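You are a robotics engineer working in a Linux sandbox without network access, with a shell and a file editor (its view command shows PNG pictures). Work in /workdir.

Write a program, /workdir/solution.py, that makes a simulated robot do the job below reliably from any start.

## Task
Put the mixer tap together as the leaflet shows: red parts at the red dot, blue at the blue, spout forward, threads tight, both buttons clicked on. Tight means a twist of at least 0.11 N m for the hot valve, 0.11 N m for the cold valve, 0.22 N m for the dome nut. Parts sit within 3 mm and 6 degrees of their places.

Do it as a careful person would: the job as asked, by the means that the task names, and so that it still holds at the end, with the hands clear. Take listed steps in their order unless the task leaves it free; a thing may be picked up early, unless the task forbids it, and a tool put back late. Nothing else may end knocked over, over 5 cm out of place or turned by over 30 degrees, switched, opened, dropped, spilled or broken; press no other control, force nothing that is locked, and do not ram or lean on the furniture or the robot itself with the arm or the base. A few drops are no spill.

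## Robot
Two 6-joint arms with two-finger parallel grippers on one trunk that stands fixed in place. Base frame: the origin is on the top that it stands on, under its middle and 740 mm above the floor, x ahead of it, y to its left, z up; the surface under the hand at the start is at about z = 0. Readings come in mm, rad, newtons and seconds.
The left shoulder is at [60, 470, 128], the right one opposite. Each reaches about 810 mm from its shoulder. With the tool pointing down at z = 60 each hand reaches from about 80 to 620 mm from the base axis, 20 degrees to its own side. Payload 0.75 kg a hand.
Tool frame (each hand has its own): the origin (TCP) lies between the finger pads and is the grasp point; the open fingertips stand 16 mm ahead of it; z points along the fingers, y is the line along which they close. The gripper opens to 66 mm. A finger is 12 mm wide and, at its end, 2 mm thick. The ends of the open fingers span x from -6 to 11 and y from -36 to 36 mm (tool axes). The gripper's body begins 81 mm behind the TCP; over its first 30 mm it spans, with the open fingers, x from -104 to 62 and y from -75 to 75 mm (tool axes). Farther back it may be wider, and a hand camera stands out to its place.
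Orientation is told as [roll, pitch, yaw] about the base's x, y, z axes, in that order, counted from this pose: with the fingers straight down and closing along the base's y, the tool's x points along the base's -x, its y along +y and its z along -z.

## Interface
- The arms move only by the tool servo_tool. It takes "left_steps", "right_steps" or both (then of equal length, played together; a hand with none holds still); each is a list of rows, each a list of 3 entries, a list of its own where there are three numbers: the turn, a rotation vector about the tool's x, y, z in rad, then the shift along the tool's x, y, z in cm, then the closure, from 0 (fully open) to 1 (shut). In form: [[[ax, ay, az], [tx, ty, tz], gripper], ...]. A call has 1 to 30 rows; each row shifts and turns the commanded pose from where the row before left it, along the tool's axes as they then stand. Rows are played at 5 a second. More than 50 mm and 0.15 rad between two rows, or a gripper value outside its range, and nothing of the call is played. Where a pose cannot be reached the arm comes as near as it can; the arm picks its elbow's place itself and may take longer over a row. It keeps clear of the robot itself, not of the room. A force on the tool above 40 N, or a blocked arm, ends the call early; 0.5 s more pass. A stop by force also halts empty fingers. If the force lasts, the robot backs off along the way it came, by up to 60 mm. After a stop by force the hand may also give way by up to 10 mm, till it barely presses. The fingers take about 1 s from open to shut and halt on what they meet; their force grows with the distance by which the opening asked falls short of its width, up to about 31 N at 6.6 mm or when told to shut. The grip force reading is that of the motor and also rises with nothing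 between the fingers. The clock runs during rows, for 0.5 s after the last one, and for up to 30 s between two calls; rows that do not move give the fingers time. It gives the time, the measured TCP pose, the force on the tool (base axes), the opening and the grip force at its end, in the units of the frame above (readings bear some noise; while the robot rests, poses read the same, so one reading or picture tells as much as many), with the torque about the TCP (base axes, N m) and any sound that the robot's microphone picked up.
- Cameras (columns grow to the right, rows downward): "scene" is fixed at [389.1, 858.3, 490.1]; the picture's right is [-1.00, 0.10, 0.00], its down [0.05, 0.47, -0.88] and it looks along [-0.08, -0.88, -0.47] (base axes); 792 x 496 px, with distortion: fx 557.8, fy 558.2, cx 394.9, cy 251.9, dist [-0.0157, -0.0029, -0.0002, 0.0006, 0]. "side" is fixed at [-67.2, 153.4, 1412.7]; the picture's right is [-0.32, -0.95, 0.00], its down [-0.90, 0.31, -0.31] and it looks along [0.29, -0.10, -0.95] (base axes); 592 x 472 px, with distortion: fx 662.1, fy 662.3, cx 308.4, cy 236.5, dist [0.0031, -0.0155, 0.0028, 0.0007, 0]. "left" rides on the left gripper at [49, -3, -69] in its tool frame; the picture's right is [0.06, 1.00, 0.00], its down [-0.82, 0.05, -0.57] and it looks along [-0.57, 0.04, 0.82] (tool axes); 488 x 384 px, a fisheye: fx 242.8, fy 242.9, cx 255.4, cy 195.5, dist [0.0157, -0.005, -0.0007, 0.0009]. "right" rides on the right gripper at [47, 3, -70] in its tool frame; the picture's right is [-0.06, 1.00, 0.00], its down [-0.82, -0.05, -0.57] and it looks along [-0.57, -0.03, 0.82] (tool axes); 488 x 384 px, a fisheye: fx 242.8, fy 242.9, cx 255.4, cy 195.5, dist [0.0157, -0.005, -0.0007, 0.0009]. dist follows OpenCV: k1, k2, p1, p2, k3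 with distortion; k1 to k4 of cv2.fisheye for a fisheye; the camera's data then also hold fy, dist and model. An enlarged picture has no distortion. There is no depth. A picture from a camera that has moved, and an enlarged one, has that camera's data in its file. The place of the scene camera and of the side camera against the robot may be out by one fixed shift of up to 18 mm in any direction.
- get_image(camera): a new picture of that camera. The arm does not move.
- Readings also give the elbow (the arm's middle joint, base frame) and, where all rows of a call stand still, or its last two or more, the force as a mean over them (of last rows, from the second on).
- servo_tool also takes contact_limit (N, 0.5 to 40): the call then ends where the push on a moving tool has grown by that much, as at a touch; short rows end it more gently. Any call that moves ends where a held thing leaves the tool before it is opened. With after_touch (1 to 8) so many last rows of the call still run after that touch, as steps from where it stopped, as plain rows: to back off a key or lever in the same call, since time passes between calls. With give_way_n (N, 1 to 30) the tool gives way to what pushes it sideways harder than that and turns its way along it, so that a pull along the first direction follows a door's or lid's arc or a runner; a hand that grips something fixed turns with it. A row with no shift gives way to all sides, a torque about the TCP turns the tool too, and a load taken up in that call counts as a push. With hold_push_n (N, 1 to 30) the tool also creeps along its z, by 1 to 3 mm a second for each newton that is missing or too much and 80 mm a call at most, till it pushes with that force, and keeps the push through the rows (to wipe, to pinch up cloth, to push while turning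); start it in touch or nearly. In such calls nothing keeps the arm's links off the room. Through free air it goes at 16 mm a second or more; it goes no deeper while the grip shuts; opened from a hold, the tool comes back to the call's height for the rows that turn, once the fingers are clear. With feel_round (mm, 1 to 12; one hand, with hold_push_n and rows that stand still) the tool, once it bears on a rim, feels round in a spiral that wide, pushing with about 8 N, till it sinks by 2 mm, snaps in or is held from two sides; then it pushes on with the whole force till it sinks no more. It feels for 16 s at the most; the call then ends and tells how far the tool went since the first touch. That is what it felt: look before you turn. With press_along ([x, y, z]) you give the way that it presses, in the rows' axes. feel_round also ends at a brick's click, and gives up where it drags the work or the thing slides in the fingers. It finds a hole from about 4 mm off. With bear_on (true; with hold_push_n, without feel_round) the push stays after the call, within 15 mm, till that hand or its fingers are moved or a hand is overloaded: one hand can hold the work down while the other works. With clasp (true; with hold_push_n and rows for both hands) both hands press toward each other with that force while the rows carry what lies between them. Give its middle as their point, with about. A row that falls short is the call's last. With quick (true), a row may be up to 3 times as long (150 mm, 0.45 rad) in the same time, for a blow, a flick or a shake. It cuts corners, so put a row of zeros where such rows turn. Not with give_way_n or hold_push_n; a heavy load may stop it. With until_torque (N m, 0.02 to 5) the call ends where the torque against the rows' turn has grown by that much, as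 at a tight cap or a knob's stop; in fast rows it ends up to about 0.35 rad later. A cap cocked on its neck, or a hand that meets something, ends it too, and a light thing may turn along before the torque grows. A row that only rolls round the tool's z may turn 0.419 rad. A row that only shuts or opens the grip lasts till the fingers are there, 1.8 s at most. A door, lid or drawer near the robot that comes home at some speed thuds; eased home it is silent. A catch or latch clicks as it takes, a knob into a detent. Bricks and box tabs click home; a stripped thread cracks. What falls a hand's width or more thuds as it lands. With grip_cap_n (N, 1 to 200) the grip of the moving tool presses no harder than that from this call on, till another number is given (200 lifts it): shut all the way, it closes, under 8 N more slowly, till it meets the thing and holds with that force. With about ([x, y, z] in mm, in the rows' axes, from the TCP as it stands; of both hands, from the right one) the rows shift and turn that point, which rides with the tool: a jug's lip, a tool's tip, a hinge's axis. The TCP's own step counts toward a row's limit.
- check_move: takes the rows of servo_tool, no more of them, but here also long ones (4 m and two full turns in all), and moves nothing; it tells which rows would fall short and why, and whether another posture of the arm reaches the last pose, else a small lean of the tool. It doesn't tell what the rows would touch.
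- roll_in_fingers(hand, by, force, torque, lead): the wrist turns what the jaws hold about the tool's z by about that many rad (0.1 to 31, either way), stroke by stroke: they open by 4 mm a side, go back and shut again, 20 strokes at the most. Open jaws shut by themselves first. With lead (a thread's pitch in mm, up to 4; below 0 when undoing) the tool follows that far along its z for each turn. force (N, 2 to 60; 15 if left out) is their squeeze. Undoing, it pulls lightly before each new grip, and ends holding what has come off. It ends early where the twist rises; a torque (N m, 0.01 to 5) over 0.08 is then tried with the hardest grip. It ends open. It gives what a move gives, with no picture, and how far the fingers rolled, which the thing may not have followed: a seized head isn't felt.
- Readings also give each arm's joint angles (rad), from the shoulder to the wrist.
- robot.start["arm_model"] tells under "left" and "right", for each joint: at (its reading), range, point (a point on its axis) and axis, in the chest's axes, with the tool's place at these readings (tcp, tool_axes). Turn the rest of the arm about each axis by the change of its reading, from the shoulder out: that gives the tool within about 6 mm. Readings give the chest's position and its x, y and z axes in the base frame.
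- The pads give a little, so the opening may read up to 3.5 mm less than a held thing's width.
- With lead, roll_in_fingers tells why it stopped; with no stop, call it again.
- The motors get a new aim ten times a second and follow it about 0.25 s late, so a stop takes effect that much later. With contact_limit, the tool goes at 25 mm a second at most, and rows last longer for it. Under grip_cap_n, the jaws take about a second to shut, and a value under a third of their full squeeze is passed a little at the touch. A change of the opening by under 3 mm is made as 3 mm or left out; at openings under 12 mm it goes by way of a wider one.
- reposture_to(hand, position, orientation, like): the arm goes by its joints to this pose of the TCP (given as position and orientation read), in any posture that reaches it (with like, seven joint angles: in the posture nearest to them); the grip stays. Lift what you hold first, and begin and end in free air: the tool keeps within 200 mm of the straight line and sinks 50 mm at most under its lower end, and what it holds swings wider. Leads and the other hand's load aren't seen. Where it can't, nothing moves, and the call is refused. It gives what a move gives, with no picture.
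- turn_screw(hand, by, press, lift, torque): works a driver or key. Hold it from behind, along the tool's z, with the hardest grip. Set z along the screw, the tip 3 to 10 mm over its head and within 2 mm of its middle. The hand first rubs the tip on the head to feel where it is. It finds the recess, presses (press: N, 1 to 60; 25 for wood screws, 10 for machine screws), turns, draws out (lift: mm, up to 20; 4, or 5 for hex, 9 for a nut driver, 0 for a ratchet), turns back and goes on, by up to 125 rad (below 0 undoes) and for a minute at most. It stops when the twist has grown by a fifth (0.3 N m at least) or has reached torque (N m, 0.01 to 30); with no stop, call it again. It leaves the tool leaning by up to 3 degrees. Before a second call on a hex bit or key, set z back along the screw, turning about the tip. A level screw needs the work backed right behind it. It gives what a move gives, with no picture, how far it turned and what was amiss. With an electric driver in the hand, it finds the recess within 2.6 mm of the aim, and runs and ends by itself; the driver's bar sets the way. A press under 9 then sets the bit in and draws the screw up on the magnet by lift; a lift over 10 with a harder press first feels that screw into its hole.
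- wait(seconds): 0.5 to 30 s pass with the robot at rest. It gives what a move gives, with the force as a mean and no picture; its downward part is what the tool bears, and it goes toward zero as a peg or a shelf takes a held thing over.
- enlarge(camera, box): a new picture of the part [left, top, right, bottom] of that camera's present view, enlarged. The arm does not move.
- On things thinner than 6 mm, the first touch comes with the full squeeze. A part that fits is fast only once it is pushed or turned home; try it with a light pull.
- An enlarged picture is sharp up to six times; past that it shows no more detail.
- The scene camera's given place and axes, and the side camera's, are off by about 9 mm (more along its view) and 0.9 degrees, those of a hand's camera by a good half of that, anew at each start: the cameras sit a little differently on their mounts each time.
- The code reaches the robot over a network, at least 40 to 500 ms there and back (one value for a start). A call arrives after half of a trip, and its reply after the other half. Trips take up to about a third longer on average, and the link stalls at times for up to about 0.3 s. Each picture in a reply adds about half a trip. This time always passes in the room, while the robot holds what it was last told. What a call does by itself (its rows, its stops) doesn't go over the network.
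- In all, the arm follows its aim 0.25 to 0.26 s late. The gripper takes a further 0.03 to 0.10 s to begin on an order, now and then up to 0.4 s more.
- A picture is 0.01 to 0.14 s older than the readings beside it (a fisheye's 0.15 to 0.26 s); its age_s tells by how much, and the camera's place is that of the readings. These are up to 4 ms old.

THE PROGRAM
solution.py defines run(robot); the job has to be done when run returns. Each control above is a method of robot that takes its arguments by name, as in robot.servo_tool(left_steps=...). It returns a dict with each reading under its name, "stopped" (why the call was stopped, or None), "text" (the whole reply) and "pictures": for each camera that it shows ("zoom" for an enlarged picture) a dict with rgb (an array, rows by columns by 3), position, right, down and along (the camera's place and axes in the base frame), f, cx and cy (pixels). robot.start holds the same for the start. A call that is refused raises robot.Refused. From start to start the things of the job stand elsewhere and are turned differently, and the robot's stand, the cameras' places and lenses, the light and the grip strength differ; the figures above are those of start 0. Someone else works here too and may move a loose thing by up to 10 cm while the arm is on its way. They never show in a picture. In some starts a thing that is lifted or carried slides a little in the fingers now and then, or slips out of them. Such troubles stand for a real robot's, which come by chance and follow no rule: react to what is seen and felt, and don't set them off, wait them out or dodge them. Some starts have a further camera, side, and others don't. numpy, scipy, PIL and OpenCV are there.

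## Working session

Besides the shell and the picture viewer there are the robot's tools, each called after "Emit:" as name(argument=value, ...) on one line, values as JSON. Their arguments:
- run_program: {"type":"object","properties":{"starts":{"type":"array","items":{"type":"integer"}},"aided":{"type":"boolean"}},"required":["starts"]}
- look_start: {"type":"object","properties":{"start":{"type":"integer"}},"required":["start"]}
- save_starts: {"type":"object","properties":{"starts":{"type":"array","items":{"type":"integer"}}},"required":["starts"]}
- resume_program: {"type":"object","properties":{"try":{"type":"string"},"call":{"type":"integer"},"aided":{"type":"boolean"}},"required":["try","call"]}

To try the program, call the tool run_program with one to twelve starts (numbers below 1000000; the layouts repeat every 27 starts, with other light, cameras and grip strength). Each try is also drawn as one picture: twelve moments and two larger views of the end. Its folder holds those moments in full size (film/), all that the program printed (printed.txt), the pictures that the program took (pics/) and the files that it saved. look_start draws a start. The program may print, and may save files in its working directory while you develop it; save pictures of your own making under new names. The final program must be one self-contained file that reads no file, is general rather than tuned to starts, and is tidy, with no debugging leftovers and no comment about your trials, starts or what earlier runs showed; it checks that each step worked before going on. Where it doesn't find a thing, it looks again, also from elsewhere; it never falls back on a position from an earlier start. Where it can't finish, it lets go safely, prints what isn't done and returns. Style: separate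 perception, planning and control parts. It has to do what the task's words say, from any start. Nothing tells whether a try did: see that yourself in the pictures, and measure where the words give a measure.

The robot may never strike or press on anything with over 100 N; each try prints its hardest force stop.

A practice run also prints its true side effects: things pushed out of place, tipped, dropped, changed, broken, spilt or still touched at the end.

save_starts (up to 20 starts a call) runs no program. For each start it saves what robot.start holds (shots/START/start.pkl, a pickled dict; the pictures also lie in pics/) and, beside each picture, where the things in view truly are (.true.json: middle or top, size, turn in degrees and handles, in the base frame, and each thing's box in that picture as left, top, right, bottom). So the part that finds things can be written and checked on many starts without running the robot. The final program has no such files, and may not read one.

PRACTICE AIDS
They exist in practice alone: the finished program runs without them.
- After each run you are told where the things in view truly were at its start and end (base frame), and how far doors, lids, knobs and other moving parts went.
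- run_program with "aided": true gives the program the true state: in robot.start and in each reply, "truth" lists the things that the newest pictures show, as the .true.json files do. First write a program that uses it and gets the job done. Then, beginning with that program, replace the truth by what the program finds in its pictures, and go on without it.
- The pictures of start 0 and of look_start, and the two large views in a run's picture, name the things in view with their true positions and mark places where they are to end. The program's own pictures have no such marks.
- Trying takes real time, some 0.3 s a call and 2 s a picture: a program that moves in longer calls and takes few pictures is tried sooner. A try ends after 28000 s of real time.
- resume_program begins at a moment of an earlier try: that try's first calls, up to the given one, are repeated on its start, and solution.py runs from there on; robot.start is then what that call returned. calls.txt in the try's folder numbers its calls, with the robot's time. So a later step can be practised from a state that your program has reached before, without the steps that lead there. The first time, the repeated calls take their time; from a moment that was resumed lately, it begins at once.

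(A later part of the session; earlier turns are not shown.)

```bash
cd /workdir && cat src/a_geom.py | sed -n 1,289p
```

```text
from functools import cached_property, lru_cache
from itertools import chain

import cv2
import numpy as np
from scipy.spatial import ConvexHull
from scipy.spatial.transform import Rotation

cv2.setNumThreads(1)

# ======================================================================================
# Geometry
# ======================================================================================

EX, EY, EZ = np.eye(3)
TOOL_DOWN = np.diag([-1.0, 1.0, -1.0])


def unit(v):
    v = np.asarray(v, float)
    return v / (np.linalg.norm(v, axis=-1, keepdims=True) + 1e-12)


def norm(v):
    return float(np.linalg.norm(v))


def wrap(angle, period=2 * np.pi):
    return (angle + period / 2) % period - period / 2


def rot(vector):
    return cv2.Rodrigues(np.array(vector, float))[0]


def rotvec(matrix):
    return Rotation.from_matrix(matrix[:3, :3]).as_rotvec()


def frame(rotation=None, position=(0, 0, 0)):
    pose = np.eye(4)
    if rotation is not None:
        pose[:3, :3] = rotation[:3, :3]
    pose[:3, 3] = position
    return pose


def shift(x=0.0, y=0.0, z=0.0):
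    return frame(None, (x, y, z))


def turn(vector):
    return frame(rot(vector))


def inverse(pose):
    return frame(pose[:3, :3].T, -pose[:3, :3].T @ pose[:3, 3])


def apply(pose, points):
    return np.asarray(points, float) @ pose[:3, :3].T + pose[:3, 3]


def moved(pose, offset):
    return frame(pose, pose[:3, 3] + offset)


def about_y(angle):
    c, s = np.cos(angle), np.sin(angle)
    return np.array([[c, 0, s], [0, 1, 0], [-s, 0, c]])


def about_z(angle):
    c, s = np.cos(angle), np.sin(angle)
    return np.array([[c, -s, 0], [s, c, 0], [0, 0, 1]])


def along(z, position=(0, 0, 0), x=None):
    """A frame with this z axis, and its x axis as near as can be to x."""
    z = unit(z)
    if x is None or norm(np.cross(x, z)) < 1e-6:
        x = EX if abs(z[0]) < 0.9 else EY
    y = unit(np.cross(z, x))
    return frame(np.column_stack([np.cross(y, z), y, z]), position)


def angle_between(a, b):
    return float(np.arctan2(norm(np.cross(a, b)), np.dot(a, b)))


def heading(vector):
    return float(np.arctan2(vector[1], vector[0]))


def level(angle):
    return np.array([np.cos(angle), np.sin(angle), 0.0])


def flat(pose):
    """The pose of a thing that stands on the table, without the errors in its height and tilt."""
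    return frame(about_z(heading(pose[:3, 0])), pose[:3, 3] * [1, 1, 0])


def tilt_of(pose):
    return angle_between(pose[:3, 2], EZ)


def difference(a, b):
    """Shift and turn, in the outer axes, that take pose a to pose b."""
    return np.r_[b[:3, 3] - a[:3, 3], rotvec(b[:3, :3] @ a[:3, :3].T)]


def nudged(pose, step):
    return frame(rot(step[3:]) @ pose[:3, :3], pose[:3, 3] + step[:3])


def box_corners(xs, ys, zs):
    return np.array([(x, y, z) for x in xs for y in ys for z in zs], float)


class Shape:
    """A rigid model: cone frusta and convex hulls, with the edges that show on them."""

    def __init__(self, spacing=1.5):
        self.spacing = spacing
        self.frusta = np.zeros((0, 10))
        self.hulls = []
        self.corners = np.zeros((0, 3))
        self.edges = np.zeros((0, 10))
        self.flanks = np.zeros((0, 10))

    def _add_edges(self, points, tangents, outward, weight):
        count = len(points)
        rows = np.column_stack([points, np.broadcast_to(tangents, (count, 3)),
                                np.broadcast_to(outward, (count, 3)), np.full(count, weight)])
        self.edges = np.vstack([self.edges, rows])

    def circle(self, radius, z, pose=np.eye(4), outward=(0.0, 1.0), weight=1.0):
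        count = 8 * max(2, round(2 * np.pi * round(radius) / self.spacing / 8))
        angles = np.arange(count) * 2 * np.pi / count
        radial = np.column_stack([np.cos(angles), np.sin(angles), 0 * angles])
        axes = pose[:3, :3].T
        self._add_edges(apply(pose, radial * radius + EZ * z), np.cross(EZ, radial) @ axes,
                        (radial * outward[0] + EZ * outward[1]) @ axes, weight)
        return self

    def mouth(self, radius, z, bore, depth, pose=np.eye(4)):
        """The two edges of the chamfer at the top of a hole."""
        return self.circle(radius, z, pose).circle(bore, z - depth, pose, (-2, 0.5))

    def line(self, a, b, outward, weight=1.0, count=None):
        a, b = np.array(a, float), np.array(b, float)
        count = count or max(1, round(norm(b - a) / self.spacing))
        share = (np.arange(count)[:, None] + 0.5) / count
        self._add_edges(a + share * (b - a), unit(b - a), unit(outward), weight)
        return self

    def lathe(self, profile, pose=np.eye(4), rims=None, weight=1.0, bore=0.0):
        """A turned solid or tube. The profile lists (radius, z) upward; rims names its sharp corners."""
        profile = np.array(profile, float)
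        outline = np.vstack([[0, profile[0, 1]], profile, [0, profile[-1, 1]]])
        normals = unit(np.diff(outline, axis=0)[:, ::-1] * [1, -1])
        for k in range(len(profile)) if rims is None else rims:
            self.circle(*profile[k], pose, unit(normals[k] + normals[k + 1]), weight)
        for (r0, z0), (r1, z1) in zip(profile, profile[1:]):
            if z1 - z0 < 1e-6:
                continue
            origin, axis = apply(pose, EZ * z0), pose[:3, 2]
            self.frusta = np.vstack([self.frusta, np.r_[origin, axis, z1 - z0, r0, r1, bore]])
            count = max(1, round(np.hypot(z1 - z0, r1 - r0) / self.spacing))
            for share in (np.arange(count) + 0.5) / count:
                for side in (-1, 1):
                    row = np.r_[origin + axis * share * (z1 - z0), axis, r0 + share * (r1 - r0),
                                (r1 - r0) / (z1 - z0), side, weight]
                    self.flanks = np.vstack([self.flanks, row])
        return self

    def rod(self, a, b, radius, weight=1.0):
        a, b = np.array(a, float), np.array(b, float)
        return self.lathe([(radius, 0), (radius, norm(b - a))], along(b - a, a), (), weight)

    def hull(self, points):
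        self.hulls.append(np.unique(ConvexHull(points).equations.round(6), axis=0))
        self.corners = np.vstack([self.corners, points])
        return self

    def prism(self, corners, z0, z1, top=1.0, sides=1.0, bottom=1.0):
        """An upright prism on corners listed anticlockwise, with weights for its edges."""
        corners = np.column_stack([corners, np.zeros(len(corners))])
        self.hull(np.vstack([corners + EZ * z0, corners + EZ * z1]))
        faces = unit(np.cross(np.roll(corners, -1, 0) - corners, EZ))
        for k, (a, b) in enumerate(zip(corners, np.roll(corners, -1, 0))):
            if top:
                self.line(a + EZ * z1, b + EZ * z1, faces[k] + EZ, top)
            if bottom:
                self.line(a + EZ * z0, b + EZ * z0, faces[k] - EZ, bottom)
            if sides:
                self.line(a + EZ * z0, a + EZ * z1, faces[k] + faces[k - 1], sides)
        return self

    def include(self, other, pose=np.eye(4), weight=1.0):
        """Adds another shape; with no weight it only hides what lies behind it."""
        axes, back = pose[:3, :3].T, inverse(pose)
        frusta, edges, flanks = other.frusta.copy(), other.edges.copy(), other.flanks.copy()
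        for rows in (frusta, edges, flanks):
            rows[:, :3], rows[:, 3:6] = apply(pose, rows[:, :3]), rows[:, 3:6] @ axes
        edges[:, 6:9] = edges[:, 6:9] @ axes
        edges[:, 9] *= weight
        flanks[:, 9] *= weight
        self.frusta = np.vstack([self.frusta, frusta])
        self.hulls += [planes @ back for planes in other.hulls]
        self.corners = np.vstack([self.corners, apply(pose, other.corners)])
        if weight:
            self.edges = np.vstack([self.edges, edges])
            self.flanks = np.vstack([self.flanks, flanks])
        return self

    def hides(self, points, eye):
        """Which of the points lie behind this shape, seen from the eye."""
        rays = eye - points
        hidden = np.zeros(len(points), bool)
        if len(self.frusta):
            origin, axis = self.frusta[:, :3], self.frusta[:, 3:6]
            length, r0, r1, bore = self.frusta[:, 6:].T
            z = points @ axis.T - (origin * axis).sum(1)
            dz = rays @ axis.T
            dz[np.abs(dz) < 1e-9] = 1e-9
            t0, t1 = -z / dz, (length - z) / dz
            near, far = np.maximum(np.minimum(t0, t1), 0), np.minimum(np.maximum(t0, t1), 1)
            a = (rays * rays).sum(1)[:, None] - dz * dz
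            b = (points * rays).sum(1)[:, None] - rays @ origin.T - z * dz
            c = (points * points).sum(1)[:, None] - 2 * points @ origin.T + (origin * origin).sum(1) - z * z
            blocked = (near < far) & (np.maximum((a * near + 2 * b) * near, (a * far + 2 * b) * far) + c >= bore ** 2)
            slope = (r1 - r0) / length
            radius, growth = r0 + slope * z, slope * dz
            a, b, c = a - growth * growth, b - radius * growth, c - radius * radius
            inside = np.zeros(z.shape, bool)
            for t in (near, far, np.clip(-b / np.maximum(a, 1e-9), near, far)):
                inside |= (a * t + 2 * b) * t + c < 0
            hidden |= (inside & blocked).any(1)
        for planes in self.hulls:
            height, rate = points @ planes[:, :3].T + planes[:, 3], rays @ planes[:, :3].T
            rate[np.abs(rate) < 1e-9] = 1e-9
            t = -height / rate
            hidden |= np.where(rate < 0, t, 0).max(1).clip(0) < np.where(rate > 0, t, 1).min(1).clip(None, 1)
        return hidden

    def distance(self, points):
        """About how far each point is from the shape; below zero inside it."""
        gaps = np.full(len(points), 1e3)
        if len(self.frusta):
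            origin, axis = self.frusta[:, :3], self.frusta[:, 3:6]
            length, r0, r1 = self.frusta[:, 6:9].T
            z = points @ axis.T - (origin * axis).sum(1)
            square = (points * points).sum(1)[:, None] - 2 * points @ origin.T + (origin * origin).sum(1)
            out = np.sqrt(np.maximum(square - z * z, 0)) - r0 - (r1 - r0) * (z / length).clip(0, 1)
            past = np.maximum(-z, z - length)
            gaps = (np.hypot(out.clip(0), past.clip(0)) + np.maximum(out, past).clip(None, 0)).min(1)
        for planes in self.hulls:
            gaps = np.minimum(gaps, (points @ planes[:, :3].T + planes[:, 3]).max(1))
        return gaps

    def cloud(self, spacing=5.0):
        """Points all over the round surfaces and along the edges."""
        points = [self.corners, self.edges[::max(1, int(spacing / self.spacing)), :3]]
        for row in self.frusta:
            length, r0, r1 = row[6:9]
            angles = np.linspace(0, 2 * np.pi, max(6, int(2 * np.pi * max(r0, r1) / spacing)), endpoint=False)
            ring, base = np.column_stack([np.cos(angles), np.sin(angles), 0 * angles]), along(row[3:6], row[:3])
            for share in np.linspace(0, 1, int(length / spacing / 1.5) + 2):
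                points.append(apply(base, ring * (r0 + share * (r1 - r0)) + EZ * share * length))
        points = np.vstack(points)
        return points[np.unique((points / spacing * 2).round(), axis=0, return_index=True)[1]]

    def outline(self, eye):
        """All edge and silhouette samples: points, tangents, lifted test points, weights."""
        centre, axis = self.flanks[:, :3], self.flanks[:, 3:6]
        radius, slope, side, weight = self.flanks[:, 6:].T
        height = ((eye - centre) * axis).sum(1)
        across = eye - centre - axis * height[:, None]
        cosine = (radius + slope * height) / (np.linalg.norm(across, axis=1) + 1e-9)
        weight = weight * (np.abs(cosine) < 0.97)
        cosine = cosine.clip(-1, 1)[:, None]
        across = unit(across)
        radial = across * cosine + np.cross(axis, across) * side[:, None] * np.sqrt(1 - cosine ** 2)
        points = np.vstack([self.edges[:, :3], centre + radial * radius[:, None]])
        tangents = np.vstack([self.edges[:, 3:6], unit(axis + radial * slope[:, None])])
        outward = np.vstack([self.edges[:, 6:9], radial])
        return points, tangents, points + 0.25 * outward, np.r_[self.edges[:, 9], weight]
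```

```bash
cd /workdir && cat src/d_find.py; cat tmp/p1.py; cat dev/layout.py; cat tmp/hook_cm.py
```

```text
# ======================================================================================
# Perception: finding things in a picture
# ======================================================================================

COLOURS = {"red": (0, 0.25), "green": (1, 0.08), "blue": (2, 0.135)}  # channel, and its least lead over the others


def colour_mask(picture, colour):
    channel, lead = COLOURS[colour]
    rgb = cv2.GaussianBlur(picture.rgb.astype(np.float32), (0, 0), 0.8)
    return rgb[..., channel] - np.delete(rgb, channel, 2).max(2) > lead * (rgb.sum(2) + DARK)


def colour_share(picture, colour, points):
    """The share of these points that show the colour."""
    pixels = picture.pixels(points)
    pixels = pixels[picture.contains(pixels)].round().astype(int)
    return float(colour_mask(picture, colour)[pixels[:, 1], pixels[:, 0]].mean()) if len(pixels) else 0.0


def blobs(mask, least):
    """The pixels of each patch in a mask, the largest first."""
    count, labels, stats, _ = cv2.connectedComponentsWithStats(mask.astype(np.uint8))
    order = [k for k in np.argsort(-stats[:, cv2.CC_STAT_AREA]) if k and stats[k, cv2.CC_STAT_AREA] >= least]
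    return [np.argwhere(labels == k)[:, ::-1].astype(float) for k in order[:12]]


def shortlist(picture, guesses, reach, count, shrink, screens=()):
    """Swings each guess, a shape and a pose, about the camera by up to reach pixels till it meets most edges.

    Gives the best ones as (index of the guess, pose)."""
    maps, reach, eye = picture.directions(shrink), int(reach / shrink) + 1, shift(*picture.pose[:3, 3])
    found = []
    for index, (shape, pose) in enumerate(guesses):
        contour = Contour(picture, shape, pose, screens, 300)
        if len(contour.points) < 10:
            continue
        scores = slide(maps, (contour.pixels + 0.5) / shrink - 0.5, contour.normals, contour.weights, reach)
        middle = contour.pixels.mean(0)
        found += [(value, index, middle, (place - reach) * shrink) for value, place in peaks(scores, 2, 2)]
    best = []
    for _, index, middle, offset in sorted(found, key=lambda entry: -entry[0])[:count]:
        before, after = picture.rays([middle, middle + offset])
        best.append((index, eye @ turn(np.cross(before, after)) @ inverse(eye) @ guesses[index][1]))
    return best


def best_fit(picture, shape, poses, prior, reach, count=3, sigmas=(4, 2, 1), screens=(), shrink=2):
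    """The best fit of a shape near any of these poses."""
    starts = [pose for _, pose in shortlist(picture, [(shape, pose) for pose in poses], reach, count, shrink, screens)]
    fits = [fit_shape([picture], shape, pose, prior, sigmas, screens) for pose in (poses[0], *starts)]
    return max(fits, key=lambda fit: fit.merit)


def spun(pose, count, centre=(0, 0, 0)):
    """The pose turned in equal steps about the upright line through a point."""
    return [shift(*centre) @ turn(EZ * 2 * np.pi * k / count) @ inverse(shift(*centre)) @ pose for k in range(count)]


def find_body(picture, shape=BODY):
    """Looks for the tap body round each red or blue spot that could be one of its dots."""
    poses = []
    for colour, x in (("red", -PORT_X), ("blue", PORT_X)):
        for pixels in blobs(colour_mask(picture, colour), 12):
            spot = picture.on_plane(pixels, DOT_Z)
            if norm(spot.std(0)) < 18 and norm(spot.mean(0)) < 900:
                poses += spun(shift(*(spot.mean(0) - [x, DOT_Y, DOT_Z])), 36, spot.mean(0))
    starts = shortlist(picture, [(shape, pose) for pose in poses], 6, 8, 2)
    fits = [fit_shape([picture], shape, pose, firmness(40, 10), (6, 4, 2, 1)) for _, pose in starts]
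    return max(fits, key=lambda fit: fit.merit, default=Fit(np.eye(4)))


def painted(picture, kind, colour, pose):
    """Whether a part at this pose shows the colour that it should have."""
    points = apply(pose, kind.cloud * [0.7, 0.7, 0.9] + kind.centre * 0.1)
    points = points[~picture.screen.hides(points, picture.pose[:3, 3])]
    return colour is None or colour_share(picture, colour, points) > kind.paint


def fit_part(picture, kind, starts, prior, screens=()):
    """The best fit from these starts, tried again from close by in case it has caught on a highlight or a shadow."""
    centre, axes = apply(starts[0], kind.centre), picture.pose[:3, :3]
    sigmas = np.maximum(np.array([2, 1, 0.5, 0.3]) * picture.scale(centre), 1)
    fit, anchor = max(((fit_shape([picture], kind.shape, pose, prior, sigmas, screens), pose) for pose in starts),
                      key=lambda pair: pair[0].merit)
    for step in np.vstack([np.eye(6), -np.eye(6)]) * [1.5, 1.5, 3, 0.15, 0.15, 0.05]:
        centre = apply(fit.pose, kind.centre)
        pose = frame(rot(axes @ step[3:]), centre + axes @ step[:3]) @ shift(*-centre) @ fit.pose
        fit = max(fit, fit_shape([picture], kind.shape, pose, prior, sigmas[1:], screens, anchor), key=lambda f: f.merit)
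    return fit


def find_part(picture, kind, colour, point, reach, settle, screens=()):
    """The best fit of such a part lying within reach mm of the point; settle lets a pose down on the ground."""
    scale, eye = picture.scale(point), picture.pose[:3, 3]

    def behind(pose, mark, aim):
        for _ in range(2):
            here = apply(pose, mark)
            pose = settle(kind, moved(pose, eye + (aim - eye) * (here[2] - eye[2]) / (aim[2] - eye[2]) - here))
        return pose

    if colour and colour_mask(picture, colour).sum() < 40 * scale ** 2:
        return Fit(np.eye(4))
    poses = [behind(rest, mark, point) for rest in kind.rests for mark in kind.marks]
    found = shortlist(picture, [(kind.shape, pose) for pose in poses], reach * scale, 8, max(2, round(scale)), screens)
    starts = [behind(poses[index], kind.centre, apply(swung, kind.centre)) for index, swung in found]
    starts = [pose for pose in starts if painted(picture, kind, colour, pose)]
    return fit_part(picture, kind, starts, firmness((10, 10, 2), (6, 6, 15)), screens) if starts else Fit(np.eye(4))


def refind_part(picture, kind, poses, prior, reach, screens=()):
    """The best fit of a part within reach mm of any of these poses."""
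    scale = picture.scale(apply(poses[0], kind.centre))
    found = shortlist(picture, [(kind.shape, pose) for pose in poses], reach * scale, 5, max(2, round(scale * 0.7)), screens)
    starts = [moved(poses[index], apply(swung, kind.centre) - apply(poses[index], kind.centre)) for index, swung in found]
    return fit_part(picture, kind, [poses[0], *starts], prior, screens)


def slide_part(picture, kind, poses, screens):
    """The best fit of a part that can only slide along and turn about the upright axis of these poses."""
    sigmas = np.maximum(np.array([1, 0.5, 0.3]) * picture.scale(poses[0][:3, 3]), 1)
    prior = firmness((0.15, 0.15, 3), (1, 1, 10))
    return max((fit_shape([picture], kind.shape, pose, prior, sigmas, screens) for pose in poses), key=lambda fit: fit.merit)


def fit_tap(whole, close, tap, body, screens=()):
    """The body's pose from a whole picture and an enlarged one, taken from the same place."""
    prior = firmness(3, 0.7)
    fit = fit_shape([whole], tap, body, prior, (4, 2, 1), screens)
    if fit.score < 0.62:
        poses = [flat(body) @ turn(EZ * by) for by in np.radians([0, -4, 4, -8, 8, -13, 13, -18, 18])]
        wide = best_fit(whole, tap, poses, firmness((15, 15, 2), (0.7, 0.7, 6)), 45, 6, screens=screens)
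        if wide.merit > 1.05 * fit.merit:
            fit, body = wide, wide.pose
    return fit_shape([whole, close], tap, fit.pose, prior, (3, 1.5, 1), screens, body)


def fit_fingers(picture, opening, tool):
    """Where the hand's own fingers lie in its picture."""
    screen, picture.screen = picture.screen, None
    sight = unit(picture.pose[:3, 3] - tool[:3, 3])
    fits = [fit_shape([picture], fingers_shape(opening), moved(tool, far * sight + aside * tool[:3, 1]),
                      firmness(8, 1), (10, 6, 3, 1.5, 1), anchor=tool) for far in (-8, 8) for aside in (-3, 3)]
    picture.screen = screen
    return max(fits, key=lambda fit: fit.score)


def find_board(pictures, side):
    """Looks for this side's mat round the middle of the largest blue-grey patch."""
    patches = []
    for picture in pictures:
        red, green, blue = cv2.split(cv2.GaussianBlur(picture.rgb.astype(np.float32), (0, 0), 1.5))
        mask = (blue - red > 0.03 * (red + green + blue)) & (green > red) & (green > 0.2 * np.median(green))
        for pixels in blobs(mask, 2000):
            points = picture.on_plane(pixels[::7], BOARD_Z)
            if norm(points.mean(0)) < 700 and points[:, 1].mean() * side > 0:
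                patches.append((len(pixels), picture, points))
    if not patches:
        return Fit(np.eye(4))
    _, picture, points = max(patches, key=lambda patch: patch[0])
    (x, y), _, angle = cv2.minAreaRect(points[:, :2].astype(np.float32))
    poses = spun(frame(about_z(np.radians(angle)), (x, y, 0)), 4, (x, y, 0))
    prior = firmness((20, 20, 4), (0.7, 0.7, 10))
    fits = [best_fit(picture, BOARDS[side], [pose], prior, 20, 2, (6, 3, 1.5, 1)) for pose in poses]
    return max(fits, key=lambda fit: fit.merit)


def find_leaflet(pictures):
    """The leaflet leans back from its lower edge: the near side of a white patch that rises across the table."""
    edges = []
    for picture in pictures:
        rgb = cv2.GaussianBlur(picture.rgb.astype(np.float32), (0, 0), 1.0)
        white = (rgb.min(2) > 0.75 * np.percentile(rgb.min(2), 90)) & (np.abs(rgb[..., 0] - rgb[..., 2]) < 0.075 * rgb.sum(2))
        for pixels in blobs(cv2.morphologyEx(white.astype(np.uint8), cv2.MORPH_CLOSE, np.ones((3, 3), np.uint8)), 600):
            points = picture.on_plane(pixels, 0.0)
            near, far = np.percentile(points[:, 0], [2, 90])
            if 420 < near < 660 and far > near + 100:
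                edges.append(points[points[:, 0] < near + 12])
    if not edges:
        return Fit(np.eye(4))
    points = np.vstack(edges)
    points = points[np.abs(points[:, 0] - np.median(points[:, 0])) < 25]
    left, right = np.percentile(points[:, 1], [99.5, 0.5])
    poses = [shift(np.median(points[:, 0]) - 5, y) for y in (left - LEAFLET_WIDTH / 2, right + LEAFLET_WIDTH / 2)]
    fits = [fit_shape(pictures, LEAFLET, pose, firmness((15, 25, 1), (0.2, 0.2, 3)), (10, 6, 3, 2)) for pose in poses]
    return max(fits, key=lambda fit: fit.score)


class Foreground:
    """What a picture from above shows on the wood and the mats beside the things that are known."""

    STEP = 2

    def __init__(self, picture, mats, known):
        self.picture = picture
        tones = picture.tones(0.7)[::self.STEP, ::self.STEP]
        self.pixels = np.indices(tones.shape[:2])[::-1].transpose(1, 2, 0) * self.STEP
        self.points = picture.on_plane(self.pixels, BOARD_Z + 0.5)
        x, y = self.points[..., 0], self.points[..., 1]
        self.open = ((np.linalg.norm((self.pixels - picture.centre) / picture.focal, axis=2) < 0.95)
                     & (x > -20) & (x < 680) & (np.abs(y) < 640))
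        for shape, pose in [(picture.screen, np.eye(4)), *known]:
            self.cover(shape, pose)
        inside = np.full(x.shape, -1e3)
        for pose in mats:
            inside = np.maximum(inside, (BOARD_HALF - np.abs(apply(inverse(pose), self.points)[..., :2])).min(2))
        wood, mat = self._unlike(tones, inside < -3, 0.5), self._unlike(tones, inside > 3, 0.0)
        self.strength = np.where(inside < -8, wood, np.where(inside > 8, mat, np.minimum(wood, mat) - 0.4)).clip(0)

    def _unlike(self, tones, region, darkest):
        """From 0 to 1, how unlike each pixel is to the surface that fills the region."""
        region = region & self.open
        if region.sum() < 50:
            return np.ones(region.shape, np.float32)
        light = tones[..., 0] + DARK
        values = np.dstack([tones[..., 1:] / light[..., None], np.log(light)])
        usual = np.median(values[region], axis=0)
        weights = (region & (np.linalg.norm(values[..., :2] - usual[:2], axis=2) < 0.2)).astype(np.float32)
        local = cv2.GaussianBlur((values - usual) * weights[..., None], (0, 0), 7)
        off = values - usual - local / (cv2.GaussianBlur(weights, (0, 0), 7)[..., None] + 0.02)
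        unlike = np.maximum((np.linalg.norm(off[..., :2], axis=2) - 0.14) / 0.14, (off[..., 2] - 0.22) / 0.15)
        return np.maximum(unlike, (darkest - np.exp(off[..., 2])) / 0.12).clip(0, 1)

    def cover(self, shape, pose):
        back = inverse(pose)
        hidden = np.zeros(self.open.shape, np.uint8)
        hidden[self.open] = shape.hides(apply(back, self.points[self.open]), apply(back, self.picture.pose[:3, 3]))
        self.open &= cv2.dilate(hidden, np.ones((5, 5), np.uint8)) == 0

    def strike(self, point, radius):
        eye = self.picture.pose[:3, 3]
        self.open &= np.linalg.norm(np.cross(unit(self.points - eye), point - eye), axis=2) > radius

    def spots(self):
        """The places that stand out, as (strength, point), the plainest first."""
        salience = cv2.GaussianBlur((self.strength * self.open).astype(np.float32), (0, 0), 2.5)
        return [(value, self.picture.on_plane(place * self.STEP, 20.0))
                for value, place in peaks(salience, 30, 4) if value > 0.13]
import sys; sys.path.insert(0,'/workdir/dev')
from layout import *
import time
for n in map(int,sys.argv[1:]):
    sc,arms=layout(n); P=Planner(sc,arms); t0=time.time(); g=P.body_goal()
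    print(n,'body',sc.body[:2,3],'->',g[:2,3],[round(norm((g[:3,3]-a.model.shoulder)[:2])) for a in arms],f'{time.time()-t0:.1f}s',end=' ')
    if g is not sc.body:
        def onward(arm,gr): return approach_cost(arm.model,backed(g@gr.pose,45))
        c,o=P.take(BODY,sc.body,[x for x in COLLAR_GRIP.grasps if abs(x.lean)<0.7],sc.obstacles(BODY),onward); print('drag',round(c,1),o and (o[0].hand,round(o[1].lean*57.3)),end=' ')
    sc.body=g; out=[]
    for p in sc.parts:
        t0=time.time(); tw=[q for q in sc.loose() if q.sort==p.sort and q.pose is not None]
        if not tw: out.append(p.name+' ?'); p.mounted=p.seat; continue
        c,o,q=min([(*P.mounting(p,q),q) for q in tw],key=lambda x:x[0]); p.pose,q.pose=q.pose,p.pose
        s=f"{''.join(w[0] for w in p.name.split())}:"
        if o: s+=f"{o[0].hand[0]}{o[1].lean*57.3:.0f}/{c:.0f}"
        if c>9:
            c,o=P.staging(p); s+=' STAGE '+(f"{o[0].hand[0]}{o[1].lean*57.3:.0f}/{c:.0f}" if o else 'NONE')
        if time.time()-t0>3: s+=f'({time.time()-t0:.0f}s)'
        out.append(s); p.mounted=p.seat
    print(' '.join(out),flush=True)
"""scenes from the truth files, for offline planning"""
from core import *
import json,glob
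NAMES={'hot valve':VALVE,'cold valve':VALVE,'check valve':CHECK_VALVE,'glide ring':RING,'swivel spout':SPOUT,'dome nut':NUT,'valve shroud':SHROUD,'cross handle':HANDLE,'hot button':BUTTON,'cold button':BUTTON}
class A:
    def __init__(s,start,h): s.hand=h; s.model=ArmModel(start,h)
def things(n):
    seen={}
    for f in glob.glob(f'/workdir/shots/{n}/pics/*.true.json'):
        for t in json.load(open(f))['things']: seen[(t['name'],tuple(t['centre']))]=t
    return list(seen.values())
def layout(n):
    start=pickle.load(open(f'/workdir/shots/{n}/start.pkl','rb')); arms=[A(start,h) for h in('left','right')]; sc=Scene([a.model for a in arms]); T=things(n)
    for t in T:
        c=np.array(t['centre'],float); y=np.radians(t['yaw'])
        if t['name']=='tap body': sc.body=frame(about_z(y),c*[1,1,0])
        if t['name']=='drying board': sc.furniture[BOARDS[int(np.sign(c[1]))]]=frame(about_z(y+np.pi/2),c*[1,1,0])
    sc.furniture[LEAFLET]=shift(max([560]+[t['centre'][0]+25 for t in T if abs(t['centre'][1])<240 and t['name'] in NAMES]),0,0)
    for t in T:
        if t['name'] not in NAMES: continue
        k=NAMES[t['name']]; c=np.array(t['centre'],float); y=np.radians(t['yaw'])
        ps=[p for p in sc.parts if p.kind is k and p.pose is None and (k not in(VALVE,BUTTON) or p.name==t['name'])]
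        if not ps: continue
        if t['tilt']>45 and k is not SPOUT: R=along(level(y),x=-EZ)[:3,:3]
        elif k is SPOUT: R=about_z(y+np.pi/2)@(rot([np.radians(t['tilt']),0,0]) if t['tilt']>45 else about_y(np.radians(t['tilt'])))
        else:
            R=about_z(y)
            if t['tilt']>5:
                d=min([level(a) for a in np.arange(16)*np.pi/8],key=lambda d:sc.ground(c+d*np.arange(4,30,3)[:,None]).sum())
                R=rot(np.cross(EZ,d)*np.radians(t['tilt']))@R
        ps[0].pose=sc.settle(k,frame(R,c-R@k.centre))
    return sc,arms
arm = _F.crew.arms[1]; rng = np.random.default_rng(0); out = []
for k in range(260):
    tilt, az, spin = rng.uniform(0, 1.15), rng.uniform(-3.14, 3.14), rng.uniform(-3.14, 3.14)
    R = about_z(az) @ about_y(tilt) @ about_z(spin) @ TOOL_DOWN
    p = np.array([rng.uniform(60, 300), rng.uniform(-520, 0), rng.uniform(15, 160)])
    pose = frame(R, p); q = arm.model.joints_for(pose)
    if arm.model.ease(q) < 0: continue
    a = arm.pose; rows = []
    for j in np.linspace(arm.joints, q, 21)[1:]:
        b = arm.model.forward(j); st = inverse(a) @ b; a = b
        rows.append([rotvec(st).tolist(), (st[:3, 3] / 10).tolist(), 0.5])
    try: r = robot.check_move(right_steps=rows); out.append((pose, q, r['text']))
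    except Exception as e: out.append((pose, q, 'X' + str(e)))
pickle.dump(out, open('cm.pkl', 'wb')); return
```

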